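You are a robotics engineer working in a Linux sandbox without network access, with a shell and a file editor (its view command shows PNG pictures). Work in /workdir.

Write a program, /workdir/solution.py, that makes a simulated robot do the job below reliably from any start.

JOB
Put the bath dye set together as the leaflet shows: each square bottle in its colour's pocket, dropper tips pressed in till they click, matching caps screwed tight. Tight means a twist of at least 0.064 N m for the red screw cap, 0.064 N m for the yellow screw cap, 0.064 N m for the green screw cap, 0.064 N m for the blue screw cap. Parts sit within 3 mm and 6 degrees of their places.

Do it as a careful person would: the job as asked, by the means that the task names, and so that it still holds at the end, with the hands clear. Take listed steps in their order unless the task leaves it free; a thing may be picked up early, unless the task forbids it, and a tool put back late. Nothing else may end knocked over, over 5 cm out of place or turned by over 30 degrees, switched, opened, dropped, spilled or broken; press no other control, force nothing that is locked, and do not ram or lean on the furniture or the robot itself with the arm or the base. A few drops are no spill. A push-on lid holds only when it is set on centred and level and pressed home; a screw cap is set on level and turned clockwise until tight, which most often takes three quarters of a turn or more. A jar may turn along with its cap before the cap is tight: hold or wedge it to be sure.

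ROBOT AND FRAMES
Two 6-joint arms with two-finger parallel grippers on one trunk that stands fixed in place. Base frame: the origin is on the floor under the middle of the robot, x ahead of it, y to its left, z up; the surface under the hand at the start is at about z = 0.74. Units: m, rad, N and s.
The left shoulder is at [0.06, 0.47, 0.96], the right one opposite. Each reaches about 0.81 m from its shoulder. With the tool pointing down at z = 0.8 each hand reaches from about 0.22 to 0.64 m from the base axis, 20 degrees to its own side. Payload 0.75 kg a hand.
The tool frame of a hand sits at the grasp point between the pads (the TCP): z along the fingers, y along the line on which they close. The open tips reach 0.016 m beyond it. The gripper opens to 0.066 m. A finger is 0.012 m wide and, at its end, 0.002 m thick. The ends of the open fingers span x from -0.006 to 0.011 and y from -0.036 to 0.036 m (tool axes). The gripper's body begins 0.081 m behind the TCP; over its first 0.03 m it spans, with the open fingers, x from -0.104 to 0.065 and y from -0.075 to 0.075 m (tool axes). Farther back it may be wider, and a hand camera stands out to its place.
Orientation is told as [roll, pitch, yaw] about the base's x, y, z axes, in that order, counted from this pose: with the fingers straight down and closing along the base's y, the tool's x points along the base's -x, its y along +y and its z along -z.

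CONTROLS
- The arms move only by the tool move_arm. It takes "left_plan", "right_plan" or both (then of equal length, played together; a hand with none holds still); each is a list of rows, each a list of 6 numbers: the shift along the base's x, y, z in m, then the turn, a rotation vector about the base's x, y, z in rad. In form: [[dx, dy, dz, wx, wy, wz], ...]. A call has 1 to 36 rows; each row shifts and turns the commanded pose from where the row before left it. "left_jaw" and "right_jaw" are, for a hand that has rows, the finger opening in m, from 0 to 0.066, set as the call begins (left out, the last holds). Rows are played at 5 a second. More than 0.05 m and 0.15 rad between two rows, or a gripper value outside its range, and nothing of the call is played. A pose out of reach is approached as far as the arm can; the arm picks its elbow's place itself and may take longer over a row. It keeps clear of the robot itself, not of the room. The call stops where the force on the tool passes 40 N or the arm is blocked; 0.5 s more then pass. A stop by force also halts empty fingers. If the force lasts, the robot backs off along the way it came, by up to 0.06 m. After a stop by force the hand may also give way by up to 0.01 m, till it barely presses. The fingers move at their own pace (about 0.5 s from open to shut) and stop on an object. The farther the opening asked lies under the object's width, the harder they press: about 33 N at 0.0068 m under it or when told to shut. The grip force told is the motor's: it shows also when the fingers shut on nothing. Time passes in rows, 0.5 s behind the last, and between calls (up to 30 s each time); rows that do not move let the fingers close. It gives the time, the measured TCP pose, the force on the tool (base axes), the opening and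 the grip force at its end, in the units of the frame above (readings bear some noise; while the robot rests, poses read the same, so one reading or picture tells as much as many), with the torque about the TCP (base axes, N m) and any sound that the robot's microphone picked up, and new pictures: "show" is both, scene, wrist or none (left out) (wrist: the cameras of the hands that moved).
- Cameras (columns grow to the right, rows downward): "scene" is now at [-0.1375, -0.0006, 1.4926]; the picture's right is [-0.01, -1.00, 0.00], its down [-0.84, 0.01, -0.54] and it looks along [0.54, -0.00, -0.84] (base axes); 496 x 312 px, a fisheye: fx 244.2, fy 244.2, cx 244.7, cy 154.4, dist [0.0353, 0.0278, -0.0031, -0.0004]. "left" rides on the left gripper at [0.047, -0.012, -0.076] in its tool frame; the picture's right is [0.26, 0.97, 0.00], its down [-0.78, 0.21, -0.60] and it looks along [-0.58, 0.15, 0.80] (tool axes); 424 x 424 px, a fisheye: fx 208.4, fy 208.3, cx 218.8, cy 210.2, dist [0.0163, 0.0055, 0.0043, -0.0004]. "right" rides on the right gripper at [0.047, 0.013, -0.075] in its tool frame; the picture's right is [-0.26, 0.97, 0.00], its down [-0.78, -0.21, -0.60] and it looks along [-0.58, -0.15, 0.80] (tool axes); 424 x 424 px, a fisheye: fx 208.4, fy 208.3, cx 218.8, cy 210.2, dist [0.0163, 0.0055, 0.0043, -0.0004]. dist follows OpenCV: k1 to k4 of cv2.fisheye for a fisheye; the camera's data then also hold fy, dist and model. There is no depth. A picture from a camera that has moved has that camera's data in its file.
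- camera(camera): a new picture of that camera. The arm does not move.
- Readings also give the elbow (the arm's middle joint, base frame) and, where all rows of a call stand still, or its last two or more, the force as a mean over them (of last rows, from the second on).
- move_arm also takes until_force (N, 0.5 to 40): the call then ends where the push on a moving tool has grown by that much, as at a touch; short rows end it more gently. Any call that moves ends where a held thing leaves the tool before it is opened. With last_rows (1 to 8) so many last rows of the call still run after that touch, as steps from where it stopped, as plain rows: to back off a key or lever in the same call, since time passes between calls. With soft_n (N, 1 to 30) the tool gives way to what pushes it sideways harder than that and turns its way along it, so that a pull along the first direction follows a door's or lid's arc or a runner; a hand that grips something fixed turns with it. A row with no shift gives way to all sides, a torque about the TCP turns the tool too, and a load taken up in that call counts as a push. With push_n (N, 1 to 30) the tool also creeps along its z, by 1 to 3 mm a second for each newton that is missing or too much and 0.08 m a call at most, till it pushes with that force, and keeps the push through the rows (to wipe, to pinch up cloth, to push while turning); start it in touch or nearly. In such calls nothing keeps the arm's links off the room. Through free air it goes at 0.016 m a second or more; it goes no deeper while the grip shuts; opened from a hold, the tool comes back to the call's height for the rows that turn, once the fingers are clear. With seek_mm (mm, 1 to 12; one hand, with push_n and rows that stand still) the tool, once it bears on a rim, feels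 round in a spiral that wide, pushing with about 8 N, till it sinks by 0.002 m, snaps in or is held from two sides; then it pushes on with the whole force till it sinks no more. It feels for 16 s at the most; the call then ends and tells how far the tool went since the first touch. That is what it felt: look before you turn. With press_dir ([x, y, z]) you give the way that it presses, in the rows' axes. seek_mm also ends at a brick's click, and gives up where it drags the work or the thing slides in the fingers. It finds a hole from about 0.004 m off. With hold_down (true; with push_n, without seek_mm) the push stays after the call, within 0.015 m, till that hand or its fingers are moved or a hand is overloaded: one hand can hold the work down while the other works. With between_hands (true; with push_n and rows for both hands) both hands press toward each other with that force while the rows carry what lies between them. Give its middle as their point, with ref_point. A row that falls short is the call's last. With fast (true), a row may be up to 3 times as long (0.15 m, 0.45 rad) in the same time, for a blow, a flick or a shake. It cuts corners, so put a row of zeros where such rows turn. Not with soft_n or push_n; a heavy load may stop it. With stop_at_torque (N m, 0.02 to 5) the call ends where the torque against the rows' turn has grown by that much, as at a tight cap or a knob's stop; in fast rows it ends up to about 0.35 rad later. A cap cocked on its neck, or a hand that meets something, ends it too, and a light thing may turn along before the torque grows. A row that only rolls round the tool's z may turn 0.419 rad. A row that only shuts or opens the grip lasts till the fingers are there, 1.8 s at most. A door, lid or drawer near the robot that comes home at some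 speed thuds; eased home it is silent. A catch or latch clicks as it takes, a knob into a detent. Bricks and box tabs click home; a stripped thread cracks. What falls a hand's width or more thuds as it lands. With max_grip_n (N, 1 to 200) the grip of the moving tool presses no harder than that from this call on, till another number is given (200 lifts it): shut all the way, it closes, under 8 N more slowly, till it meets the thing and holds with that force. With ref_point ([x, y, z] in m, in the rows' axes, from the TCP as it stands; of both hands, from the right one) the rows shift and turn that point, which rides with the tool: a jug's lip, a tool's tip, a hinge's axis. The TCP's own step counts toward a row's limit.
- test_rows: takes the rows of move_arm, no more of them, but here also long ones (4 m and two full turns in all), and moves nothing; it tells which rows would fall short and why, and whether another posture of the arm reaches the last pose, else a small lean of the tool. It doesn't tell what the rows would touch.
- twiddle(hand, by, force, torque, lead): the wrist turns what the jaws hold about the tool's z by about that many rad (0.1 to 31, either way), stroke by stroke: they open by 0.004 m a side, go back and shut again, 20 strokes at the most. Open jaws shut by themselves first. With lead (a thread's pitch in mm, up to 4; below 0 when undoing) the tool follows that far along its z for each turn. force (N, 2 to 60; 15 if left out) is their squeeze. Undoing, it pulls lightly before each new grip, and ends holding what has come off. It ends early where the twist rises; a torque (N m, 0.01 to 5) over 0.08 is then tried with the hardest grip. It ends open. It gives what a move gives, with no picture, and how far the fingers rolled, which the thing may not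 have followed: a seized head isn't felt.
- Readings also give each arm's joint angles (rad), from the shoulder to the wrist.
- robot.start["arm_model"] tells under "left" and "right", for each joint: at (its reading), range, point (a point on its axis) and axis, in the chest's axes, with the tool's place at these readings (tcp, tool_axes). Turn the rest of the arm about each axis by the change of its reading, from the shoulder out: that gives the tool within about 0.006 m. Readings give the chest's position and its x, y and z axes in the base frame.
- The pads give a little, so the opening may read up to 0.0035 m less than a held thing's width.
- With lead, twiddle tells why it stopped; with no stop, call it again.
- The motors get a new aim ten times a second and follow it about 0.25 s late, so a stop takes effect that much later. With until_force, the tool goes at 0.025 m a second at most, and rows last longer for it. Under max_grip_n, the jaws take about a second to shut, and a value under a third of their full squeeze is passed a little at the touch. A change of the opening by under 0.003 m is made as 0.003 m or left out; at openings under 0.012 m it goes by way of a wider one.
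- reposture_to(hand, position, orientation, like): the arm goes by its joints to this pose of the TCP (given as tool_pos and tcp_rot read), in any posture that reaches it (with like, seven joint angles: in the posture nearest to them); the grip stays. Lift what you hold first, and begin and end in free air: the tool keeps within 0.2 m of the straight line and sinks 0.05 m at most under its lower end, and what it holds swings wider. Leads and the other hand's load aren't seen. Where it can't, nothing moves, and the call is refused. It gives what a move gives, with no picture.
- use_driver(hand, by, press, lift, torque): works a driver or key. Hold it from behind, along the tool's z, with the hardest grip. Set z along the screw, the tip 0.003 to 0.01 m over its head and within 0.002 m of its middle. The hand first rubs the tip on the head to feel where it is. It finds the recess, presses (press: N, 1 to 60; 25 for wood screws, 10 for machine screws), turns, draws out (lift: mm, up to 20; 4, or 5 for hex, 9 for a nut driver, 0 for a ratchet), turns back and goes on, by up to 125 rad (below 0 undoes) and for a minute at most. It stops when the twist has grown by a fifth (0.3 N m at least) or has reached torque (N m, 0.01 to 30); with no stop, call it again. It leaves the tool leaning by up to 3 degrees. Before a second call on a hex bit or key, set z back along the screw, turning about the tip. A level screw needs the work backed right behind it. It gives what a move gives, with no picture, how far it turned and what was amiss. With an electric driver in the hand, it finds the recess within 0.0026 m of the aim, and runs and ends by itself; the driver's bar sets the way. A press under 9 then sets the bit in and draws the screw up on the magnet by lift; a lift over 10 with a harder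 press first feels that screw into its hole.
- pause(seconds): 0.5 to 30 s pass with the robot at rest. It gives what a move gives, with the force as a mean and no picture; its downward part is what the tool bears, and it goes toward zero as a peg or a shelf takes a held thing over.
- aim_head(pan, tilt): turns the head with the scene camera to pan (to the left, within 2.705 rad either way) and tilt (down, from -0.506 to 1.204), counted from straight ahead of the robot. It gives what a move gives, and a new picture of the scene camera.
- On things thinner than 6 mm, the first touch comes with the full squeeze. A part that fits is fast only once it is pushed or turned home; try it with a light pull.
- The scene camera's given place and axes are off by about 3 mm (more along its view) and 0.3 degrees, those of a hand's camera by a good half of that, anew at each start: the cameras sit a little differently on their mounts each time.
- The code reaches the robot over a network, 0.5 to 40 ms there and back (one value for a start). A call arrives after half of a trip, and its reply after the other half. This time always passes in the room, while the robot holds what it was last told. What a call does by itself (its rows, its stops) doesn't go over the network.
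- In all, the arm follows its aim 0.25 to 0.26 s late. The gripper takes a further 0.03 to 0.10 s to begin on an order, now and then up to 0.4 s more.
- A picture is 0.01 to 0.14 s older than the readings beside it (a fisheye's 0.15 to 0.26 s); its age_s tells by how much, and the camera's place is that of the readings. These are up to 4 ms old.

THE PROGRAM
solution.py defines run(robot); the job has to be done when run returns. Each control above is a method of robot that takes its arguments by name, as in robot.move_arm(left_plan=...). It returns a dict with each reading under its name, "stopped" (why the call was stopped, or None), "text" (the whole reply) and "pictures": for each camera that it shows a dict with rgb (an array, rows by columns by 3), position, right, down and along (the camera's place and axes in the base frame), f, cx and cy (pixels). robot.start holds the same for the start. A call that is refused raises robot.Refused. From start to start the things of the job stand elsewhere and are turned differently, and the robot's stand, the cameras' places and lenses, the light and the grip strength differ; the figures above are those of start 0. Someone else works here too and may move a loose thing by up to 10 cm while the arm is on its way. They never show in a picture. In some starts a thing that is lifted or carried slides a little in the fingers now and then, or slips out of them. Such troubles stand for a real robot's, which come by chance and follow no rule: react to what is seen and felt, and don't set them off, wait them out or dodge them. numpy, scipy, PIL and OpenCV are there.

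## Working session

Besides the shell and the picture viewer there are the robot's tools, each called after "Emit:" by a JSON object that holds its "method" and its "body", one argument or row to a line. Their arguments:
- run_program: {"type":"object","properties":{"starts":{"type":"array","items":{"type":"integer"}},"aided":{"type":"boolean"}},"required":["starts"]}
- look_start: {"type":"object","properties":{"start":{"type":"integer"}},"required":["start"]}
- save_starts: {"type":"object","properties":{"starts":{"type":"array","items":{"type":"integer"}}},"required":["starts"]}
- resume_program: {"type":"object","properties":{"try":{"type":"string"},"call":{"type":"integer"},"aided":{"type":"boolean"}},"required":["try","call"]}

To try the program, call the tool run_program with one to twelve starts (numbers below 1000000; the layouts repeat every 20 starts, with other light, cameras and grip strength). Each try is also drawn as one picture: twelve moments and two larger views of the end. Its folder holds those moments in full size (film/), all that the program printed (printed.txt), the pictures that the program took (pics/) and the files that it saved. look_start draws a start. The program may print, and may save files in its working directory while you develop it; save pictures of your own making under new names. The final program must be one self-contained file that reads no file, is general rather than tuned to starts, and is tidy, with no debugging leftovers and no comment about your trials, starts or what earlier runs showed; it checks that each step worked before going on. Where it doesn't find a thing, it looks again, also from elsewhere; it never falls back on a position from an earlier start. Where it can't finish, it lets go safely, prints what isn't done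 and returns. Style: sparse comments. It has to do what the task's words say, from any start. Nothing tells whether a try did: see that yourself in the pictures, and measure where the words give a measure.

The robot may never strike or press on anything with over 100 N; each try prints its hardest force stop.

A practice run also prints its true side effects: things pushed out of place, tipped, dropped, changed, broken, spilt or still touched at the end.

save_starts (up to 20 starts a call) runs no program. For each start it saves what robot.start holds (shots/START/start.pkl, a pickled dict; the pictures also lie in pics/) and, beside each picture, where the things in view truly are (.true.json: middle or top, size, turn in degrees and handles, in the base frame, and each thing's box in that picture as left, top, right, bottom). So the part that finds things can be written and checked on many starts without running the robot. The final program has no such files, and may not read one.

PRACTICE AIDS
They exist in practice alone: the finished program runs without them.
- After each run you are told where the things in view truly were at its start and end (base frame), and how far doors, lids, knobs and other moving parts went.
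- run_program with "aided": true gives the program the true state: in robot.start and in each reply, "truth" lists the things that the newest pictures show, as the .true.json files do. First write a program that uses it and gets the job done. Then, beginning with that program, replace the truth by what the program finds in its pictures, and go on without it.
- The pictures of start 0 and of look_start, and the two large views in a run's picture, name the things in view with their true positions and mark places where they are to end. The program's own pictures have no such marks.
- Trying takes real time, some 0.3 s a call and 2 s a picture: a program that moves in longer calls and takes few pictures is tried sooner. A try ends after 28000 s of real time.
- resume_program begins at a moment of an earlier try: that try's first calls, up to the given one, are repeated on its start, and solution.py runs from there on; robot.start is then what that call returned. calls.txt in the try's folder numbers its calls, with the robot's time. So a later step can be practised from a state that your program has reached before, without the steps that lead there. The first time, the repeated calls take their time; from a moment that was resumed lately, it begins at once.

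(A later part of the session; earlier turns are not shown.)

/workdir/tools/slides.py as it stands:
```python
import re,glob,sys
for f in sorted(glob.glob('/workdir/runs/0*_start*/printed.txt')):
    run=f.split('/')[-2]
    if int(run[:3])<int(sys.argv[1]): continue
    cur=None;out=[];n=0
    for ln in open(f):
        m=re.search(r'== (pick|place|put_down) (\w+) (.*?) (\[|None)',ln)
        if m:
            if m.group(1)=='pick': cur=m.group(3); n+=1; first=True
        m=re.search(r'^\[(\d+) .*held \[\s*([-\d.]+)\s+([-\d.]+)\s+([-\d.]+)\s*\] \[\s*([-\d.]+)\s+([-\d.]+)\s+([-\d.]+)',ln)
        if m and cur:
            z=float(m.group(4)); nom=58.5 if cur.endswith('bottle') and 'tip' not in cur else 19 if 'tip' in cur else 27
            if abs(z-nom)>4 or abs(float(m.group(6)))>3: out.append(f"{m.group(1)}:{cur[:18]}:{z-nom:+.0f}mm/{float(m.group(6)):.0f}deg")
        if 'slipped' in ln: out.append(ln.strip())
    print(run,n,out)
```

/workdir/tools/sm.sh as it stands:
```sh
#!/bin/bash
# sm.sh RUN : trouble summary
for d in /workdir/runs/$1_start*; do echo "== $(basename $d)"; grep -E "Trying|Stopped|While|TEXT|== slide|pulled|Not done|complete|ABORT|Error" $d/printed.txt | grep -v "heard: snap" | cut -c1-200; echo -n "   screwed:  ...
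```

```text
[918 1214.3]    pulled [464.06  25.04 774.  ] yaw -97.0 dye stand [0.465, 0.022, 0.757] y-97 t0; bottle tray [0.365, 0.314, 0.745] y-84 t0; cap tray [0.426, -0.279, 0.748] y-108 t0
The set is complete.
[918 1214.3] max rss MB 141 cpu 69.088321719
[918 1214.3] END pictures 92

start 117: the program ran to its end; ended at 1255 s after 943 calls; force stops 0; side effects: none; picture: runs/033_start117/film.png
truly, at the start (base frame, m): dye stand middle [0.48, 0.026, 0.757], turned -96.0 degrees; red stock bottle middle [0.389, 0.322, 0.782], turned -88.0 degrees; yellow stock bottle middle [0.391, 0.454, 0.782], turned -96.0 degrees; green stock bottle middle [0.388, 0.256, 0.782], turned -87.0 degrees; blue stock bottle middle [0.39, 0.388, 0.782], turned -93.0 degrees; dropper tip middle [0.411, -0.205, 0.764], turned -82.0 degrees; red screw cap middle [0.356, -0.267, 0.764], turned -82.0 degrees; dropper tip middle [0.418, -0.261, 0.764], turned -82.0 degrees; yellow screw cap middle [0.372, -0.386, 0.764], turned -82.0 degrees; dropper tip middle [0.426, -0.316, 0.764], turned -82.0 degrees; green screw cap middle [0.348, -0.207, 0.764], turned -82.0 degrees; dropper tip middle [0.433, -0.372, 0.764], turned -82.0 degrees; blue screw cap middle [0.364, -0.326, 0.764], turned -82.0 degrees; cap tray middle [0.387, -0.293, 0.748], turned -82.0 degrees; measuring jug middle [0.615, -0.175, 0.812], turned -90.0 degrees; bath bomb middle [0.67, -0.35, 0.768], turned -90.0 degrees
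truly, at the end (base frame, m): dye stand middle [0.477, 0.023, 0.757], turned -97.0 degrees; red stock bottle middle [0.495, 0.113, 0.788], turned -7.0 degrees; yellow stock bottle middle [0.488, 0.052, 0.788], turned -97.0 degrees; green stock bottle middle [0.48, -0.008, 0.788], turned -7.0 degrees; blue stock bottle middle [0.473, -0.07, 0.788], turned 173.0 degrees; red screw cap middle [0.495, 0.113, 0.833], turned 102.0 degrees; yellow screw cap middle [0.488, 0.052, 0.833], turned 98.0 degrees; green screw cap middle [0.48, -0.008, 0.833], turned -87.0 degrees; blue screw cap middle [0.473, -0.07, 0.833], turned -88.0 degrees; bottle tray middle [0.389, 0.355, 0.745], turned -91.0 degrees; cap tray middle [0.39, -0.293, 0.748], turned -82.0 degrees; dye set leaflet middle [0.565, 0.38, 0.873], turned -90.0 degrees
truly, parts that move: mould lid turns from 0 (shut) to 172 (open) degrees: -0 at the start, -0 to -0 on the way, -0 at the end
7.4]    settled right p [403.79 -89.43 837.5 ] err [0.13 0.17 0.55] [ 0.25  0.24 -0.19] F [1.9, 2.5, 0.7] Mz -0.02 gap 40.3 g 0.1
[909 1200.8]    shut right p [403.49 -89.34 837.58] F [-0.3, 0.6, 0.1] Mz 0.02 gap 26.6 g 11.4
[910 1201.8]       bear 0.0 right p [403.61 -89.82 837.52] err [-0.3  -0.27  0.57] [0.09 0.22 1.09] F [-1.2, -1.7, 0.4] Mz 0.16 gap 27.5 g 13.3 q5 -0.82 lag 22.1 strain 0.213
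[912 1203.4]    open right p [403.72 -89.92 837.63] F [1.1, 1.1, -0.8] Mz -0.02 gap 40.3 g 0.1
[912 1203.4]    screwed 13.125
[915 1206.1]    v88 fit sight_stand 300/302 at [399.04   2.2  774.04] moved [-0.04 -0.47 -0.14] [-0.2  -0.12 -0.07]
[915 1206.1]       cap rate 0.72 [-0.4 -0.4  1.7]
[915 1206.1]    v88 fit sight_cap 112/155 at [403.44 -90.9  813.31] moved [-0.22 -0.06  1.17] [ 0.02 -0.37 -0.  ]
[915 1206.1]    cap height 1.2
[915 1206.1]    tightened blue screw cap [0.399, -0.087, 0.833] y-85 t0
[917 1209.7]    match 0.85 [398.   2. 774.] yaw -90.0
[917 1209.7]    v89 fit find_stand 273/308 at [397.65   1.74 774.06] moved [-0.35 -0.26  0.06] [ 0.07 -0.06 -1.84]
[917 1209.7] SNAP return
[917 1209.7] == slide [397.65   1.74 774.  ] yaw -91.8 [[397.65  19.06 774.  ]
 [481.78  19.06 774.  ]]
[921 1219.3]    v90 fit sight_stand 256/257 at [396.3    1.01 773.73] moved [-1.36 -0.74 -0.27] [-0.09  0.02 -0.26]
[924 1222.5]    v91 fit sight_stand 183/187 at [396.05   0.84 773.85] moved [-0.24 -0.17  0.11] [-0.06 -0.05 -0.08]
[925 1223.7]    settled left p [404.84  32.27 824.44] err [ 0.13  0.85 -1.69] [-0.27  0.01  0.21] F [4.1, -4.9, -2.0] Mz 0.02 gap 47.0 g 0.1
[927 1226.5]    shut left p [403.67  32.37 804.75] F [-0.2, 1.4, 5.3] Mz -0.02 gap 33.3 g 28.6
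[932 1233.6]    dragged left p [404.11  49.64 811.5 ] err [-0.97 -0.96  5.33] [-1.21  0.56 -0.51] F [-8.9, -1.8, 0.7] Mz 0.13 gap 33.3 g 28.9
[938 1247.2]    dragged left p [490.89  50.63 807.65] err [1.68 0.04 1.49] [-1.03  0.83 -2.47] F [4.3, -17.1, -2.9] Mz -0.26 gap 33.3 g 29.1
[940 1249.0]    open left p [490.68  50.93 807.11] F [-1.8, 1.8, -2.1] Mz 0.02 gap 45.1 g 0.1
[943 1255.4]    match 0.86 [479.25  18.45 774.  ] yaw -96.0
[943 1255.4]    v92 fit find_stand 272/297 at [480.43  18.31 774.09] moved [ 1.18 -0.14  0.09] [ 0.01 -0.06 -0.4 ]
[943 1255.4]    pulled [480.43  18.31 774.  ] yaw -96.4 dye stand [0.477, 0.023, 0.757] y-97 t0; bottle tray [0.389, 0.355, 0.745] y-91 t0; cap tray [0.39, -0.293, 0.748] y-82 t0
The set is complete.
[943 1255.4] max rss MB 141 cpu 69.78253442
[943 1255.4] END pictures 94

start 119: the program ran to its end; ended at 1249 s after 951 calls; force stops 0; side effects: none; picture: runs/033_start119/film.png
truly, at the start (base frame, m): dye stand middle [0.477, 0.078, 0.757], turned -92.0 degrees; red stock bottle middle [0.375, 0.339, 0.782], turned -95.0 degrees; yellow stock bottle middle [0.394, 0.47, 0.782], turned -103.0 degrees; green stock bottle middle [0.365, 0.274, 0.782], turned -94.0 degrees; blue stock bottle middle [0.384, 0.405, 0.782], turned -100.0 degrees; dropper tip middle [0.48, -0.175, 0.764], turned -106.0 degrees; red screw cap middle [0.404, -0.21, 0.764], turned -106.0 degrees; dropper tip middle [0.465, -0.228, 0.764], turned -106.0 degrees; yellow screw cap middle [0.372, -0.325, 0.764], turned -106.0 degrees; dropper tip middle [0.45, -0.282, 0.764], turned -106.0 degrees; green screw cap middle [0.42, -0.152, 0.764], turned -106.0 degrees; dropper tip middle [0.435, -0.336, 0.764], turned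 -106.0 degrees; blue screw cap middle [0.388, -0.268, 0.764], turned -106.0 degrees; cap tray middle [0.423, -0.246, 0.748], turned -106.0 degrees; measuring jug middle [0.615, -0.125, 0.812], turned -90.0 degrees; bath bomb middle [0.67, -0.3, 0.768], turned -90.0 degrees
truly, at the end (base frame, m): dye stand middle [0.478, 0.074, 0.757], turned -96.0 degrees; red stock bottle middle [0.494, 0.165, 0.788], turned 174.0 degrees; yellow stock bottle middle [0.489, 0.104, 0.788], turned -96.0 degrees; green stock bottle middle [0.482, 0.043, 0.788], turned 174.0 degrees; blue stock bottle middle [0.476, -0.019, 0.788], turned -6.0 degrees; red screw cap middle [0.494, 0.165, 0.833], turned 89.0 degrees; yellow screw cap middle [0.489, 0.104, 0.833], turned 27.0 degrees; green screw cap middle [0.482, 0.043, 0.833], turned 70.0 degrees; blue screw cap middle [0.476, -0.019, 0.833], turned -111.0 degrees; bottle tray middle [0.38, 0.372, 0.745], turned -98.0 degrees; cap tray middle [0.424, -0.246, 0.748], turned -105.0 degrees; dye set leaflet middle [0.565, 0.43, 0.873], turned -90.0 degrees
-27.29 835.83] F [1.8, 2.0, -0.6] Mz 0.0 gap 27.4 g 12.2
[917 1194.7]       bear 0.0 right p [402.04 -27.87 836.05] err [-1.09 -0.78 -1.  ] [-0.18  0.03  0.46] F [-2.1, -1.0, 0.5] Mz 0.11 gap 26.6 g 11.3 q5 0.45 lag 12.1 strain 0.128
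[918 1195.7]       bear 0.0 right p [401.15 -27.27 835.86] err [-2.08  0.05 -1.2 ] [-0.26  0.07  1.27] F [-1.3, 0.3, 2.8] Mz 0.21 gap 27.4 g 12.9 q5 0.69 lag 23.7 strain 0.247
[920 1197.5]    open right p [401.26 -26.77 835.95] F [2.7, 3.8, 0.0] Mz 0.01 gap 40.0 g 0.0
[920 1197.5]    screwed 13.25
[923 1200.2]    v89 fit sight_stand 331/337 at [394.79  64.37 774.19] moved [-1.26 -0.9   0.25] [-0.07 -0.   -0.08]
[923 1200.2]       cap rate 0.84 [-0.4 -0.4  0.8]
[923 1200.2]    v89 fit sight_cap 119/155 at [400.72 -28.75 813.22] moved [-0.16 -0.34  0.79] [ 0.06 -0.34 -0.  ]
[923 1200.2]    cap height 0.8
[923 1200.2]    tightened blue screw cap [0.4, -0.028, 0.833] y-107 t0
[925 1204.2]    match 0.86 [395.  65. 774.] yaw -90.0
[925 1204.2]    v90 fit find_stand 253/310 at [395.07  64.89 774.15] moved [ 0.07 -0.11  0.15] [ 0.01  0.02 -0.21]
[925 1204.2] SNAP return
[925 1204.2] == slide [395.07  64.89 774.  ] yaw -90.2 [[395.07  75.96 774.  ]
 [483.95  75.96 774.  ]]
[929 1213.7]    v91 fit sight_stand 294/298 at [399.82  64.94 774.52] moved [4.76 0.05 0.52] [-0.09 -0.07 -0.63]
[932 1217.1]    v92 fit sight_stand 191/192 at [399.59  64.89 774.72] moved [-0.23 -0.06  0.21] [ 0.02  0.03 -0.02]
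[932 1217.1]    settled left p [408.15  93.04 828.21] err [0.66 0.65 1.52] [-0.01  0.12 -0.1 ] F [-2.4, 2.7, 1.0] Mz 0.0 gap 47.0 g 0.1
[934 1220.3]    shut left p [408.75  91.33 806.56] F [1.9, -2.0, 10.8] Mz -0.01 gap 33.3 g 26.7
[940 1227.2]    dragged left p [403.33 101.54 810.8 ] err [-1.31 -1.31  2.28] [-1.35  0.01 -0.34] F [-0.6, -9.0, 2.0] Mz 0.14 gap 33.3 g 27.2
[946 1241.0]    dragged left p [496.8  103.36 809.18] err [3.28 0.52 0.65] [-1.48  0.56 -2.25] F [1.4, -12.7, -3.6] Mz -0.2 gap 33.3 g 27.5
[948 1242.9]    open left p [495.9  103.27 808.36] F [1.6, -1.8, -0.8] Mz 0.03 gap 45.1 g 0.0
[951 1249.0]    match 0.86 [481.91  72.47 774.  ] yaw -96.0
[951 1249.0]    v93 fit find_stand 263/302 at [481.77  73.31 774.1 ] moved [-0.13  0.84  0.1 ] [ 0.15 -0.08  0.75]
[951 1249.0]    pulled [481.77  73.31 774.  ] yaw -95.3 dye stand [0.478, 0.074, 0.757] y-96 t0; bottle tray [0.38, 0.372, 0.745] y-98 t0; cap tray [0.424, -0.246, 0.748] y-105 t0
The set is complete.
[951 1249.0] max rss MB 143 cpu 70.823367622
[951 1249.0] END pictures 95
```

```bash
cd /workdir && ls && wc -l src/*.py && cat src/g_job.py
```

```text
__pycache__
bench.pkl
bench3.pkl
bench4.pkl
bench_0.pkl
bench_1.pkl
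bench_2.pkl
pics
runs
shots
solution.py
src
src_028
src_029
src_030
src_031
src_033
start0
tools
view
  157 src/a_geom.py
  136 src/b_edges.py
   37 src/c_fingers.py
   49 src/c_round.py
   78 src/c_stand.py
  117 src/c_types.py
  317 src/d_arm.py
   54 src/e_room.py
  168 src/f_workplace.py
  513 src/g_job.py
 1626 total


NUDGES = [(0, 0), (0, 0), (0.0015, 0), (-0.0015, 0)]
THREAD, ROLL_STEP = 4 * np.pi, 0.125
TIGHT = 0.11  # N m at the wrist: the 0.064 asked for, the joint's friction and a margin
RASTER, TABLE_THICKNESS = 0.002, 0.04


class Job(Workplace):
    def reaches(self, arm, part):
        place = self.socket(part, 0).p
        return arm.distance(place) < REACH or arm is self.nearest(place)

    def hide_stand(self, view, whole=False, but=None):
        """Masks the parts in the stand, and if asked the stand too."""
        for part in self.fitted:
            if part is not but:
                view.hide(self.stand(part.in_stand() + self.off_centre[part.pocket]))
        if whole:
            for k in range(4):
                view.hide(self.stand(pocket_centre(k) + box((-0.037, 0.037), (-0.05, 0.035), (-0.034, 0), 0.04)))

    def note(self, view, wanted, centre, half):
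        """Enters the places of the loose parts that the view shows, as far as they are needed next."""
        self.hide_stand(view, whole=True)
        sorts = (Tip, Cap) if isinstance(wanted, Tip) else type(wanted)
        tips = None
        for part in self.parts:
            if part.pose or part in self.fitted or not isinstance(part, sorts):
                continue
            level = np.r_[centre[:2], TABLE + 0.004 - part.bottom]
            if isinstance(part, Tip):
                found = tips = scan(view, part, level, half) if tips is None else tips
            else:
                found = scan(view, part, level, half)
            for score, pose in found:
                taken = any(norm((pose.p - other.p)[:2]) < 0.018 for _, other in self.standing())
                if score > part.sure and self.beyond_reach(pose.p) < 0.06 and not taken and self.leaflet.clearance(pose.p[None]) > 0:
                    part.pose = pose
                    break

    def search(self, part):
        """Looks over the table with the hands' cameras till the part is seen."""
        side = 1 if isinstance(part, Bottle) else -1
        first = part.last_seen if part.last_seen is not None else self.first_stand.p + (-0.07, 0.31 * side, 0)
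        spots = sorted(box((0.27, 0.51), (-0.6, 0.6), (0, 0), 0.15)[::2], key=lambda spot: norm((spot - first)[:2]))
        for spot in [first] + spots:
            arm = self.nearest(spot)
            spot = np.array([max(spot[0], 0.24), spot[1], TABLE + part.top / 2])
            pose = self.viewpoint(arm, spot, 0.17, 0.0)
            if pose:
                self.make_way(arm)
                self.travel(arm, pose, jaw=OPEN)
                self.note(arm.look(), part, spot, 0.18)
                if part.pose:
                    return
        raise Unfinished(f"the {part.name} is nowhere to be seen")

    def sight(self, arm, part, known=None):
        """Refines the part's pose from a new picture; gives what is known of it then."""
        view = arm.look()
        found = scan(view, part, part.pose.p, 0.018 if known is None else 0.005)
        if found and found[0][0] > (0.38 if known is None else 0.3):
            start = found[0][1]
            spin = wrap(yaw_of(start.R) - yaw_of(part.pose.R), np.pi / 2) if isinstance(part, Bottle) else 0.0
            start.R = yawed(yaw_of(part.pose.R) + spin)
            prior, known = (start, information([0.004, 0.004, 0.003, 0.01, 0.01, 0.1])) if known is None else \
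                (part.pose, loosened(known, [0.0008] * 3 + [0.004] * 3))
            fit = fit_edges(view, part.edges, prior, known, (4, 3, 3, 2, 2), floor=3, start=start)
            if fit.share > 0.3:
                part.pose, part.last_seen = fit.pose, fit.pose.p
                return fit.known
        part.pose, part.last_seen = None, part.pose.p
        self.note(view, part, part.last_seen, 0.14)
        raise Setback(f"the {part.name} is not where it was")

    def grip_choices(self, part, leans):
        """On the trays, small parts are taken with the gripper's long bracket turned away from the tall things behind."""
        if isinstance(part, Bottle):
            yaws = wrap(yaw_of(part.pose.R), np.pi / 2) + np.pi / 2 * np.array([0, -1, 1, 2])
        elif part.pose.p[0] + 0.055 < self.stand.p[0] and abs(part.pose.p[1]) < 0.1:
            yaws = [0, np.pi, -0.4, 0.4, -1.57, 1.57]
        else:
            yaws = [np.pi, 3.0, 2.8, -3.0, -2.8, 0, 2.4, -2.4, 1.57, -1.57]
        for lean, (x, z, width), yaw in itertools.product(leans, part.grips, yaws):
            pad = hand(part.pose.p, yaw) @ Pose((0, 0, PAD - z), turn([0, lean, 0]))
            grip = pad @ Pose((-x, 0, -PAD))
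            grip.width = width
            yield [grip.raised(part.top + FINGER_END + 0.008 - z), grip]

    def pick(self, arm, part):
        self.make_way(arm)
        if arm.gap > part.opening + 0.003:
            arm.open(part.opening)
        for leeway, leans in itertools.product((0.007, 0.0), ((0,), (0.3, -0.3), (0.5, -0.5))):
            choice = self.roomiest(arm, self.grip_choices(part, leans), part.opening, part.pose.p, leeway)
            if choice:
                break
        else:
            raise Unfinished(f"the {part.name} can't be got at")
        hover, grip = choice
        part.pose = Pose(part.pose.p, yawed(yaw_of(grip.R @ DOWNWARD)))
        wanted, rise = grip.inv() @ part.pose, hover.p[2] - grip.p[2]

        def over(height):
            return Pose(part.pose.p + height * UP, yawed(yaw_of(part.pose.R))) @ wanted.inv()

        above = [[over(rise + 0.025) @ Pose((-shift, 0, 0))] for shift in (0.044, 0.03, 0.015, 0)]
        self.travel(arm, (self.roomiest(arm, above, part.opening) or [hover])[0], jaw=part.opening)
        known = self.sight(arm, part)
        arm.move(over(rise), step=0.015)
        arm.settle(over(rise), 0.0025)
        self.sight(arm, part, known)
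        arm.move(over(rise), over(0.008), step=0.008)
        if arm.lower(over(0), 5.0) > 0.004:
            raise Setback(f"the fingers met something over the {part.name}")
        x, _, z = arm.pose.inv()(part.pose.p)
        arm.width = grip.width
        arm.shut()
        if not arm.grips():
            raise Setback(f"the fingers missed the {part.name}")
        arm.load, arm.held = part, Pose((x, 0, z), wanted.R)
        arm.move(arm.pose.raised(0.025), step=0.008)

    def sight_load(self, view, arm):
        """Measures how the load lies in the fingers, and masks it."""
        arm.check_hold()
        part, prior = arm.load, view.tool @ arm.held
        edges = part.edges(prior.inv()(view.cam.p))
        shifts = box((-0.003, 0.003), (-0.001, 0.001), (-0.018, 0.005), 0.0005)
        score = agreement(view, edges, prior, shifts @ prior.R.T) - 8 * np.linalg.norm(shifts * [2, 2, 1], axis=1)
        slid = prior @ Pose(shifts[np.argmax(score)])
        known = information([0.0008, 0.0005, 0.003, 0.004, 0.01, 0.006])
        kept, moved = [fit_edges(view, part.edges, prior, known, (3, 2, 2), 3, start, blur=0.7) for start in (prior, slid)]
        fit = moved if moved.share > kept.share + 0.05 else kept
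        if fit.share > 0.5 or fit.share > kept.share + 0.15:
            arm.held = view.tool.inv() @ fit.pose
        view.hide(fit.pose(part.hull()))

    def sight_stand(self, view, doubt):
        """Finds the stand within doubt of where it was; if it isn't there, looks for it from the head."""
        self.hide_stand(view)
        shifts = level_grid((0, 0, 0), (doubt, doubt), 0.001).reshape(-1, 3)
        edges = stand_edges(self.stand.inv()(view.cam.p))
        start = self.stand.moved(shifts[np.argmax(agreement(view, edges[::2], self.stand, shifts))])
        known = information([doubt, doubt, 0.003, 0.012, 0.012, 0.03])
        fit = fit_edges(view, stand_edges, self.stand, known, (5, 4, 3, 2, 2), start=start, glare=1.5)
        if fit.share < 0.5 or fit.hits < 60:
            self.survey_scene()
            raise Setback("the stand is not where it was")
        self.stand = fit.pose

    def sight_socket(self, arm, doubt):
        """Measures the load, the stand and, for a tip or cap, how its bottle sits in the pocket."""
        view, bottle = arm.look(), self.parts[arm.load.pocket]
        self.sight_load(view, arm)
        past_load = view.free.copy()
        self.sight_stand(view, doubt)
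        if bottle is not arm.load:
            view.free = past_load
            self.hide_stand(view, but=bottle)
            centred = self.stand @ Pose(pocket_centre(bottle.pocket) + bottle.seat * UP)
            fit = fit_edges(view, bottle.edges, centred, information([8e-4, 8e-4, 3e-4, 0.003, 0.003, 0.02]), (2, 2, 1.5), floor=3)
            if fit.share > 0.45 and fit.hits > 40:
                self.off_centre[bottle.pocket, :2] = np.clip(centred.inv()(fit.pose.p)[:2], -0.0012, 0.0012)

    def let_go(self, arm, opening):
        arm.relax()
        arm.load = None
        arm.open(opening)

    def table_room(self):
        """A raster over the table, and how far each of its points is from the edge and from all things but the stand."""
        grid = level_grid((0.4, 0.05, TABLE), (0.21, 0.39), RASTER)
        self.hide_stand(self.scene, whole=True)
        past_edge = np.maximum.accumulate(bare_table(self.scene, grid - TABLE_THICKNESS * UP), axis=1)
        bare = cv2.morphologyEx(bare_table(self.scene, grid).astype(np.uint8), cv2.MORPH_CLOSE, np.ones((5, 5), np.uint8))
        room = RASTER * (cv2.distanceTransform(bare & past_edge, cv2.DIST_L2, 5) - 0.5)
        for part, pose in self.standing():
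            if part not in self.fitted:
                room = np.minimum(room, np.linalg.norm((grid - pose.p)[..., :2], axis=2) - part.radius - 0.012)
        return grid, room

    def shared_spots(self):
        """The bare places on the table that both hands reach, and the room at each."""
        grid, room = self.table_room()
        reach = np.max([np.linalg.norm((grid - arm.chain.shoulder)[..., :2], axis=2) for arm in self.arms], 0)
        keep = (reach < REACH - 0.003) & (room > 0.014)
        return grid[keep], room[keep]

    def free_spots(self):
        """The places before the stand where a part can be passed on, the best first."""
        spots, room = self.shared_spots()
        room = np.minimum(room, stand_clearance(self.stand, spots) - 0.006)
        kept = []
        for i in np.argsort(0.03 * (spots[:, 0] + np.abs(spots[:, 1])) - np.minimum(room, 0.04)):
            if room[i] > 0.014 and spots[i, 0] < self.stand.p[0] and all(norm(spots[i] - other) > 0.02 for other in kept):
                kept.append(spots[i])
        return kept

    def put_down(self, arm, part):
        """Stands the part where the other hand can take it."""
        self.make_way(arm)
        downs = (Pose(spot - part.bottom * UP, yawed(yaw)) @ arm.held.inv() for spot in self.free_spots() for yaw in (0, np.pi, -0.4, 0.4))
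        choice = self.roomiest(arm, ([down.raised(0.035), down] for down in downs), part.opening)
        if not choice:
            raise Unfinished(f"there is no room to pass the {part.name} on")
        place = choice[1] @ arm.held
        self.travel(arm, choice[0])
        view = arm.look()
        self.sight_load(view, arm)
        if bare_table(view, level_grid((*place.p[:2], TABLE), (0.016, 0.016), 0.002)).mean() < 0.8:
            self.survey_scene()
            raise Setback("something is in the way on the table")
        goal = place @ arm.held.inv()
        arm.move(goal.raised(0.014), step=0.008)
        arm.lower(goal.raised(-0.008), 3.5)
        part.pose = Pose((*(arm.pose @ arm.held).p[:2], place.p[2]), place.R)
        self.let_go(arm, part.opening)
        arm.move(arm.pose.raised(0.04), step=0.012)

    def facing(self, arm, part, held):
        """The turn of the part in the stand that leaves the hand room, if it can be with the fingers in line with the row."""
        now = yaw_of(arm.pose.R @ DOWNWARD) - yaw_of(self.stand.R)
        yaws = np.arange(4) * np.pi / 2 if isinstance(part, Bottle) else np.arange(16) * np.pi / 8
        yaws = sorted(yaws, key=lambda yaw: abs(np.cos(yaw)) + 0.1 * abs(wrap(yaw - now)))
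        choices = [[self.socket(part, height, yaw) @ held.inv() for height in (part.clear + 0.006, part.seat)] for yaw in yaws]
        choice = self.roomiest(arm, choices, part.opening - 0.006, self.socket(part, 0).p)
        if not choice:
            raise Unfinished(f"the place of the {part.name} can't be got at")
        return yaws[choices.index(choice)]

    def place(self, arm, part):
        """Takes the part in the hand to its pocket, or its bottle, and puts it home."""
        def over(height, nudge=(0, 0)):
            return self.socket(part, height, yaw) @ Pose((*nudge, 0)) @ arm.held.inv()

        self.make_way(arm)
        yaw = self.facing(arm, part, arm.held)
        self.travel(arm, arm.drawn_in(over(part.clear + 0.018)))
        self.sight_socket(arm, 0.012)
        arm.move(over(part.clear + 0.008), step=0.008)
        for nudge in NUDGES:
            arm.settle(over(part.entry + 0.009, nudge), 0.0015)
            self.sight_socket(arm, 0.003)
            arm.settle(over(part.entry + 0.008, nudge), 0.002, 2)
            left = arm.lower(over(part.seat - 0.005, nudge), 6.0 if isinstance(part, Bottle) else 3.5) - 0.005
            arm.check_hold()
            if left < 0.0065 and (not isinstance(part, Tip) or self.press(arm)):
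                self.fitted.append(part)
                if isinstance(part, Cap):
                    arm.load, part.turned = None, 0.0
                    return self.tighten(arm, part, arm.held)
                self.let_go(arm, part.opening - 0.005)
                return arm.move(arm.drawn_in(arm.pose.raised(0.04)), step=0.012)
        raise Setback(f"the {part.name} does not go in")

    def press(self, arm):
        """Pushes straight down, harder and harder, till the tip clicks."""
        for force in range(8, 30, 3):
            if "snap" in arm.heard or "click" in arm.heard:
                return True
            arm.bear([arm.pose], force)
        return "snap" in arm.heard or "click" in arm.heard

    def roll_room(self, arm, pose_at, direction, target):
        """How far the wrist can roll from where it is: clockwise for direction 1."""
        angle = 0.0
        while abs(arm.q[5] - arm.sign * direction * (angle + ROLL_STEP)) < 2.95 and \
                self.clearance(arm, [pose_at(direction * (angle + ROLL_STEP))], 0.04, target) > 0.006:
            angle += ROLL_STEP
        return angle

    def screw(self, arm, cap, held):
        """Turns the cap in strokes, with a grip so light that the pads slip soon after it is tight."""
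        top, resisted, offsets = self.socket(cap, cap.seat).p, 0.0, []

        def pose_at(angle):
            sunk = (cap.seat - cap.tight) * min(1.0, (cap.turned + max(angle, 0)) / THREAD)
            return Pose(top - sunk * UP, yawed(yaw - angle)) @ held.inv()

        while cap.turned < 1.5 * THREAD:
            arm.shut(13)
            if not arm.grips():
                raise Setback(f"the fingers missed the {cap.name}")
            yaw, gap, angle = yaw_of((arm.pose @ held).R), arm.gap, 0.0
            room = self.roll_room(arm, pose_at, 1, top)
            while angle < room:
                count = 2 if resisted or cap.turned + angle > THREAD - 1.4 else 6
                angles = [a for a in angle + ROLL_STEP * np.arange(1, count + 1) if a <= room]
                arm.bear([pose_at(a) for a in angles], 1.0 if cap.turned + angle < 1.4 else 0.0)
                angle = angles[-1]
                offsets.append(arm.windup - arm.twist)
                twist = (arm.twist + arm.windup - np.mean(offsets)) / 2
                if twist > TIGHT or arm.gap < gap - 0.0015:
                    resisted += max(twist, TIGHT)
                    break
                resisted = resisted if angle < 0.75 else 0.0
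            cap.turned += angle
            self.let_go(arm, 0.04)
            if resisted > (2.7 if cap.turned > THREAD + 0.25 else 8) * TIGHT:
                return
            yaw, held, arm.width = yaw_of((arm.pose @ held).R), cap.regrip, cap.width
            back = min(self.roll_room(arm, pose_at, -1, top), max(0.75, THREAD + 1.5 - cap.turned))
            if not back:
                break
            arm.bear([pose_at(-a) for a in np.arange(0, back + 0.01, ROLL_STEP)])
            arm.settle(pose_at(-back), 0.001, 3)
            arm.relax()
        raise Setback(f"the {cap.name} does not get tight")

    def sight_cap(self, arm, cap, doubt):
        """How high the cap sits on its bottle over its tight place."""
        view = arm.look()
        self.sight_stand(view, doubt)
        view.free = past_fingers(view)
        home, shifts = self.socket(cap, cap.tight), box((-0.002, 0.002), (-0.002, 0.002), (-0.001, 0.008), 0.001)
        score, _ = rate(view, cap, home, shifts)
        if score.max() < 0.15:
            self.fitted.remove(cap)
            cap.pose, cap.last_seen = None, home.p
            raise Setback(f"the {cap.name} is not on its bottle")
        known = information([5e-4, 5e-4, 0.004, 0.01, 0.01, 0.01])
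        fit = fit_edges(view, cap.edges, home, known, (2, 2, 1.5), floor=3, start=home.moved(shifts[np.argmax(score)]))
        return fit.pose.p[2] - home.p[2]

    def tighten(self, arm, cap, held):
        self.screw(arm, cap, held)
        arm.move(arm.drawn_in(arm.pose.raised(0.05)), step=0.012)
        if self.sight_cap(arm, cap, 0.004) > 0.002 and cap.turned < THREAD:
            raise Setback(f"the {cap.name} has not gone down on its thread")
        self.tight.append(cap)

    def retighten(self, arm, cap):
        """Takes hold again of a cap that is on its bottle but not tight."""
        def over(height):
            return self.socket(cap, height, yaw) @ cap.regrip.inv()

        self.make_way(arm)
        yaw = self.facing(arm, cap, cap.regrip)
        self.travel(arm, arm.drawn_in(over(cap.tight + 0.05)), jaw=0.04)
        height = np.clip(self.sight_cap(arm, cap, 0.012), 0, cap.seat - cap.tight)
        cap.turned = min(cap.turned, THREAD * (1 - height / (cap.seat - cap.tight)))
        arm.move(over(cap.tight + 0.04), over(cap.tight + height + 0.004), step=0.008)
        arm.settle(over(cap.tight + height), 0.001, 4)
        arm.width = cap.width
        self.tighten(arm, cap, cap.regrip)

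    def stand_way(self, shifts, leeway):
        """The places on the stand's way over bare table, for the first of the shifts that has one."""
        grid, room = self.table_room()
        outline = self.stand(rectangle((0, 0, TABLE - STAND_TOP), (0.26, 0.084), 0, trim=0).point)
        for shift, first in ((shift, first) for shift in shifts for first in ([0, 1, 0], [1, 0, 0])):
            swept = np.vstack([outline + step for step in (*np.linspace(0, shift * first, 12), *np.linspace(shift * first, shift, 12))])
            away = stand_clearance(self.stand, swept)
            cols, rows = np.clip(np.round((swept - grid[0, 0])[:, :2] / RASTER).astype(int), 0, np.array(room.shape[::-1]) - 1).T
            if ((away < 0.006) | (room[rows, cols] > np.minimum(leeway, away / 2))).all():
                return [self.stand.p + shift * first, self.stand.p + shift]
        return None

    def at_stand(self, point, yaw, lean):
        """The tool with its fingertips at a point of the stand, turned from square to it and leaning."""
        facing = wrap(yaw_of(self.stand.R) + np.pi / 2, np.pi) + yaw
        return Pose(self.stand(point), yawed(facing) @ turn([0, -lean, 0]) @ DOWNWARD) @ Pose((-0.0034, 0, -FINGER_END))

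    def stand_hold(self, way):
        """How to take the stand: by a wall between two empty pockets, or else by a bottle in it."""
        full = {part.pocket for part in self.fitted}
        holds = [((pocket_centre(k) + pocket_centre(k + 1)) / 2 - 0.014 * UP, 0.0, 0.0275) for k in (1, 0, 2) if not full & {k, k + 1}]
        holds += [(pocket_centre(k) + 0.016 * UP, yaw, 0.034) for k in (1, 2, 0, 3) if k in full for yaw in (-np.pi / 2, np.pi / 2)]
        free = [arm for arm in self.arms if not arm.load]
        for leans in ((0, 0.1, 0.2, 0.3, -0.1, -0.2, -0.3), (0.4, 0.5, 0.6, 0.7, -0.45, -0.6)):
            for (point, yaw, width), lean, arm in itertools.product(holds, leans, free):
                low = self.at_stand(point * [1, 1, 0] + 0.016 * UP, yaw, lean)
                poses = [low.moved((p - self.stand.p) * [1, 1, 0] + 0.006 * arm.outward(p)) for p in (self.stand.p, *way)]
                poses = [pose.raised(0.075 if width > 0.03 else 0.03) for pose in poses] + poses
                if all(arm.posture(pose) is not None for pose in poses) and self.leaflet.clearance(np.vstack([pose(gripper_points(0.047)) for pose in poses])) > 0.006:
                    arm.width = width
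                    return arm, (point, yaw, lean), poses[0].p[2] - self.at_stand(point, yaw, lean).p[2]
        raise Unfinished("the stand is out of reach")

    def slide_stand(self, way):
        """Slides the stand over the table through the given places."""
        arm, hold, rise = self.stand_hold(way)
        self.make_way(arm)
        self.travel(arm, self.at_stand(*hold).raised(rise), jaw=0.047)
        self.sight_stand(arm.look(), 0.012)
        arm.move(self.at_stand(*hold).raised(rise), self.at_stand(*hold).raised(0.025), step=0.008)
        self.sight_stand(arm.look(), 0.004)
        arm.settle(self.at_stand(*hold).raised(0.02), 0.001)
        arm.move(self.at_stand(*hold), step=0.005)
        grip = arm.pose
        arm.shut()
        if not arm.grips():
            raise Setback("the fingers missed the stand")
        self.stand_home = self.stand_home or self.stand
        for place in way:
            arm.drag(grip.moved((place - self.stand.p) * [1, 1, 0] + 0.001 * UP))
        self.stand = self.stand.moved((arm.pose.p - grip.p) * [1, 1, 0])
        self.let_go(arm, 0.045)
        arm.move(arm.pose.raised(rise), step=0.01)
        self.survey_scene()

    def stand_excess(self, shift=0.0):
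        """How far the stand's worst pocket would lie out of reach."""
        return max(self.beyond_reach(self.stand(pocket_centre(k)) + shift) for k in range(4))

    def fetch_stand(self):
        """Slides the stand to the nearest place where its pockets are in reach and parts can be passed on before it."""
        spots, room = self.shared_spots()
        spots = spots[room > 0.016]
        shifts = sorted(box((-0.21, max(0.0, 0.36 - self.stand.p[0])), (-0.1, 0.1), (0, 0), 0.004)[::2], key=lambda s: norm(s * [1, 1.5, 0]))

        def serves(shift, margin, gap):
            before = spots[spots[:, 0] < self.stand.p[0] + shift[0]]
            return self.stand_excess(shift) < -margin and (stand_clearance(self.stand.moved(shift), before) > gap).any()

        for margin, gap, leeway in ((0.02, 0.036, 0.012), (0.011, 0.03, 0.008), (0.002, 0.026, 0.005), (-0.004, 0.023, 0.005)):
            way = self.stand_way((shift for shift in shifts if serves(shift, margin, gap)), leeway)
            if way:
                return self.slide_stand(way)
        raise Unfinished("the stand can't be brought into reach")

    def stand_is_home(self):
        return not self.stand_home or norm(self.stand.p - self.stand_home.p) < 0.04

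    def return_stand(self):
        """Slides the stand back to where it stood."""
        self.survey_scene()
        offsets = sorted(box((-0.03, 0), (-0.016, 0.016), (0, 0), 0.005)[::2], key=norm)
        way = self.stand_way([(self.stand_home.p - self.stand.p) * [1, 1, 0] + offset for offset in offsets], 0.006)
        if not way:
            raise Setback("the stand's old place is not free")
        self.slide_stand(way)

    def advance(self, part):
        if self.stand_excess() > (0.009 if self.fitted or self.stand_home else -0.005):
            return self.fetch_stand()
        if part in self.fitted:
            return self.retighten(self.nearest(self.socket(part, 0).p), part)
        arm = next((arm for arm in self.arms if arm.load is part), None)
        if not arm:
            if not part.pose:
                self.search(part)
            arm = min(self.arms, key=lambda arm: (arm.distance(part.pose.p) > REACH, not self.reaches(arm, part), arm.distance(part.pose.p)))
            self.pick(arm, part)
        arm.heard = ""
        well_held = norm(turn_of(arm.held.R @ DOWNWARD)) < 0.1 and any(abs(arm.width - grip[2]) < 0.003 for grip in part.grips)
        if well_held and self.reaches(arm, part):
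            return self.place(arm, part)
        if not self.free_spots():
            self.survey_scene()
        if not self.free_spots():
            return self.fetch_stand()
        self.put_down(arm, part)

    def recover(self):
        for arm in self.arms:
            if arm.load and arm.empty():
                arm.load.pose, arm.load.last_seen, arm.load = None, arm.pose.p, None
            if arm.pose.p[2] < CRUISE - 0.01:
                arm.relax()
                if not arm.load:
                    arm.open(min(OPEN, arm.gap + 0.012))
                arm.move(arm.drawn_in(arm.pose.raised(CRUISE - arm.pose.p[2])), step=0.015)
            if not arm.in_step:
                self.park(arm)

    def done(self, part):
        return part in (self.tight if isinstance(part, Cap) else self.fitted)

    def persist(self, step, done, failure, tries):
        troubled, self.setbacks = False, 0
        for _ in range(tries):
            try:
                if troubled:
                    self.recover()
                troubled = False
                if not done():
                    step()
                if done():
                    return
            except (Setback, self.robot.Refused) as setback:
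                print(f"Trying again: {setback}.")
                troubled, self.setbacks = True, self.setbacks + 1
        raise Unfinished(failure)

    def assemble(self):
        for arm in self.arms:
            self.persist(lambda: self.prepare(arm), lambda: arm.matched, f"the {arm.side} arm could not be matched with its camera", 5)
        for part in self.parts:
            self.persist(lambda: self.advance(part), lambda: self.done(part), f"the {part.name} could not be fitted", 12)
        self.persist(self.return_stand, self.stand_is_home, "the stand could not be put back where it stood", 3)

    def withdraw(self):
        """Sets down what a hand still holds and draws both hands back."""
        steps = [self.recover] + [lambda arm=arm: arm.load and self.put_down(arm, arm.load) for arm in self.arms]
        for step in steps + [lambda arm=arm: self.park(arm) for arm in self.arms]:
            try:
                step()
            except (Setback, Unfinished, self.robot.Refused) as trouble:
                print(f"While drawing back: {trouble}.")


def run(robot):
    job = Job(robot)
    try:
        job.assemble()
    except Unfinished as reason:
        print(f"Stopped: {reason}.")
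    job.withdraw()
    missing = [part.name for part in job.parts if not job.done(part)]
    print("Not done: " + ", ".join(missing) + "." if missing else "The set is complete.")
```

```bash
cd /workdir && tools/sm.sh 033; python3 tools/slides.py 033 | tail -40
```

```text
== 033_start101
[38 59.7] == slide [436.05 130.85 774.  ] yaw -89.6 [[436.05 105.36 774.  ]
[65 101.2]    pulled [365.69 104.9  774.  ] yaw -89.9 dye stand [0.365, 0.104, 0.757] y-90 t0; bottle tray [0.327, 0.386, 0.745] y-92 t0; cap tray [0.378, -0.18, 0.748] y-80 t0; drying tray [0.582, -0
[908 1206.4] == slide [365.34 104.88 774.  ] yaw -89.8 [[437.52 104.88 774.  ]
[936 1253.2]    pulled [433.04 123.5  774.  ] yaw -91.5 dye stand [0.433, 0.123, 0.757] y-92 t0; bottle tray [0.327, 0.386, 0.745] y-92 t0; cap tray [0.38, -0.179, 0.748] y-80 t0; drying tray [0.582, 
The set is complete.
   screwed: 13.0 -0.4 13.375 -0.6 13.0 -0.6 13.25 1.1 
== 033_start103
[38 59.1] == slide [398.15  24.84 774.  ] yaw -87.7 [[398.15  15.04 774.  ]
[63 96.9]    pulled [376.63  18.51 774.  ] yaw -86.3 dye stand [0.376, 0.019, 0.757] y-86 t0; bottle tray [0.304, 0.328, 0.745] y-89 t0; cap tray [0.382, -0.292, 0.748] y-86 t0; drying tray [0.582, -0
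[330 411.3] move_arm TEXT stopped in row 1 (left hand): the force on the tool passed its limit at 40 N (the readings are from after the stop); the commanded pose is now the measured one
Trying again: the left arm was stopped: stopped in row 1 (left hand): the force on the tool passed its limit at 40 N (the readings are from after the stop); the commanded pose is now the measured one.
The set is complete.
   screwed: 13.125 -0.9 13.375 -0.3 13.5 0.8 13.25 1.2 
== 033_start105
[38 61.5] == slide [468.73  18.76 774.  ] yaw -93.0 [[468.73   1.12 774.  ]
[64 102.5]    pulled [395.42   3.58 774.  ] yaw -92.3 dye stand [0.394, 0.004, 0.757] y-92 t0; bottle tray [0.382, 0.333, 0.745] y-90 t0; cap tray [0.385, -0.277, 0.748] y-90 t0
[886 1189.6] == slide [395.08   3.7  774.  ] yaw -92.1 [[395.08  15.89 774.  ]
[915 1239.2]    pulled [467.6   12.13 774.  ] yaw -95.4 dye stand [0.466, 0.013, 0.757] y-96 t0; bottle tray [0.383, 0.333, 0.745] y-90 t0; cap tray [0.386, -0.277, 0.748] y-90 t0
The set is complete.
   screwed: 13.125 -0.2 14.5 3.4 13.25 1.0 13.125 1.5 
== 033_start107
The set is complete.
   screwed: 13.375 -0.2 13.75 1.1 13.0 1.1 13.375 -0.5 
== 033_start109
Trying again: the blue cap is not where it was.
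The set is complete.
   screwed: 13.25 1.0 13.75 2.4 14.375 0.4 14.125 2.5 
== 033_start110
The set is complete.
   screwed: 13.0 0.0 12.875 0.6 13.125 1.3 13.25 1.3 
== 033_start111
The set is complete.
   screwed: 12.875 1.0 13.0 -0.5 13.5 -0.3 13.875 0.4 
== 033_start112
[39 64.8] == slide [479.18  77.45 774.  ] yaw -87.9 [[392.01  77.45 774.  ]
[66 107.2]    pulled [390.11  55.84 774.  ] yaw -88.1 dye stand [0.388, 0.055, 0.757] y-88 t0; bottle tray [0.37, 0.375, 0.745] y-81 t0; cap tray [0.384, -0.214, 0.748] y-91 t0
Trying again: the dropper tip of the red bottle is not where it was.
Stopped: the dropper tip of the red bottle can't be got at.
Not done: dropper tip of the red bottle, dropper tip of the yellow bottle, dropper tip of the green bottle, dropper tip of the blue bottle, red cap, yellow cap, green cap, blue cap.
   screwed: 
== 033_start115
[38 59.8] == slide [439.52  30.14 774.  ] yaw -89.8 [[388.01  30.14 774.  ]
[60 94.8]    pulled [383.6   1.  774. ] yaw -89.6 dye stand [0.38, 0.0, 0.757] y-90 t0; bottle tray [0.316, 0.354, 0.745] y-98 t0; cap tray [0.39, -0.274, 0.748] y-86 t0; drying tray [0.582, -0.425, 0
[268 327.8] move_arm TEXT stopped in row 5 (right hand): the held thing left the tool; the commanded pose is now the measured one
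Trying again: the right arm was stopped: stopped in row 5 (right hand): the held thing left the tool; the commanded pose is now the measured one.
Trying again: the blue bottle has slid in the fingers.
[309 375.2] move_arm TEXT stopped in row 5 (right hand): the held thing left the tool; the commanded pose is now the measured one
Trying again: the right arm was stopped: stopped in row 5 (right hand): the held thing left the tool; the commanded pose is now the measured one.
Trying again: the blue bottle has slid in the fingers.
[352 421.6] move_arm TEXT stopped in row 4 (right hand): the held thing left the tool; the commanded pose is now the measured one
Trying again: the right arm was stopped: stopped in row 4 (right hand): the held thing left the tool; the commanded pose is now the measured one.
Stopped: the blue bottle is nowhere to be seen.
Not done: blue bottle, dropper tip of the red bottle, dropper tip of the yellow bottle, dropper tip of the green bottle, dropper tip of the blue bottle, red cap, yellow cap, green cap, blue cap.
   screwed: 
== 033_start116
[38 59.9] == slide [466.57  24.05 774.  ] yaw -95.4 [[466.57   6.41 774.  ]
[62 99.6]    pulled [391.51   8.47 774.  ] yaw -93.8 dye stand [0.392, 0.006, 0.757] y-94 t0; bottle tray [0.365, 0.314, 0.745] y-84 t0; cap tray [0.423, -0.28, 0.748] y-108 t0
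[889 1166.3] == slide [391.43   8.48 774.  ] yaw -93.8 [[391.43  21.92 774.  ]
[918 1214.3]    pulled [464.06  25.04 774.  ] yaw -97.0 dye stand [0.465, 0.022, 0.757] y-97 t0; bottle tray [0.365, 0.314, 0.745] y-84 t0; cap tray [0.426, -0.279, 0.748] y-108 t0
The set is complete.
   screwed: 13.625 2.6 13.375 2.7 13.25 1.6 12.875 -0.2 
== 033_start117
[39 62.7] == slide [484.58  21.31 774.  ] yaw -95.8 [[484.58   3.66 774.  ]
[65 104.1]    pulled [397.92   1.75 774.  ] yaw -91.9 dye stand [0.394, 0.006, 0.757] y-92 t0; bottle tray [0.389, 0.355, 0.745] y-91 t0; cap tray [0.387, -0.293, 0.748] y-82 t0
Trying again: the yellow cap is not where it was.
[917 1209.7] == slide [397.65   1.74 774.  ] yaw -91.8 [[397.65  19.06 774.  ]
[943 1255.4]    pulled [480.43  18.31 774.  ] yaw -96.4 dye stand [0.477, 0.023, 0.757] y-97 t0; bottle tray [0.389, 0.355, 0.745] y-91 t0; cap tray [0.39, -0.293, 0.748] y-82 t0
The set is complete.
   screwed: 13.0 0.5 13.125 0.7 13.375 1.3 13.125 1.2 
== 033_start119
[39 62.6] == slide [481.47  76.62 774.  ] yaw -91.4 [[481.47  62.89 774.  ]
[66 104.7]    pulled [395.42  64.8  774.  ] yaw -90.3 dye stand [0.393, 0.065, 0.757] y-90 t0; bottle tray [0.379, 0.372, 0.745] y-98 t0; cap tray [0.423, -0.246, 0.748] y-106 t0
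[925 1204.2] == slide [395.07  64.89 774.  ] yaw -90.2 [[395.07  75.96 774.  ]
[951 1249.0]    pulled [481.77  73.31 774.  ] yaw -95.3 dye stand [0.478, 0.074, 0.757] y-96 t0; bottle tray [0.38, 0.372, 0.745] y-98 t0; cap tray [0.424, -0.246, 0.748] y-105 t0
The set is complete.
   screwed: 13.125 -0.1 13.0 -0.2 13.0 1.7 13.25 0.8 
033_start101 18 ['123:yellow bottle:+6mm/0deg', '128:yellow bottle:+6mm/0deg']
033_start103 19 []
033_start105 18 []
033_start107 16 []
033_start109 20 ['190:blue bottle:+6mm/-0deg', '194:blue bottle:+6mm/-0deg']
033_start110 18 ['116:yellow bottle:-1mm/-17deg', '232:blue bottle:-1mm/-17deg']
033_start111 19 []
033_start112 8 []
033_start115 8 ['279:blue bottle:+22mm/-0deg', '321:blue bottle:+23mm/0deg']
033_start116 18 []
033_start117 19 []
033_start119 19 []
```

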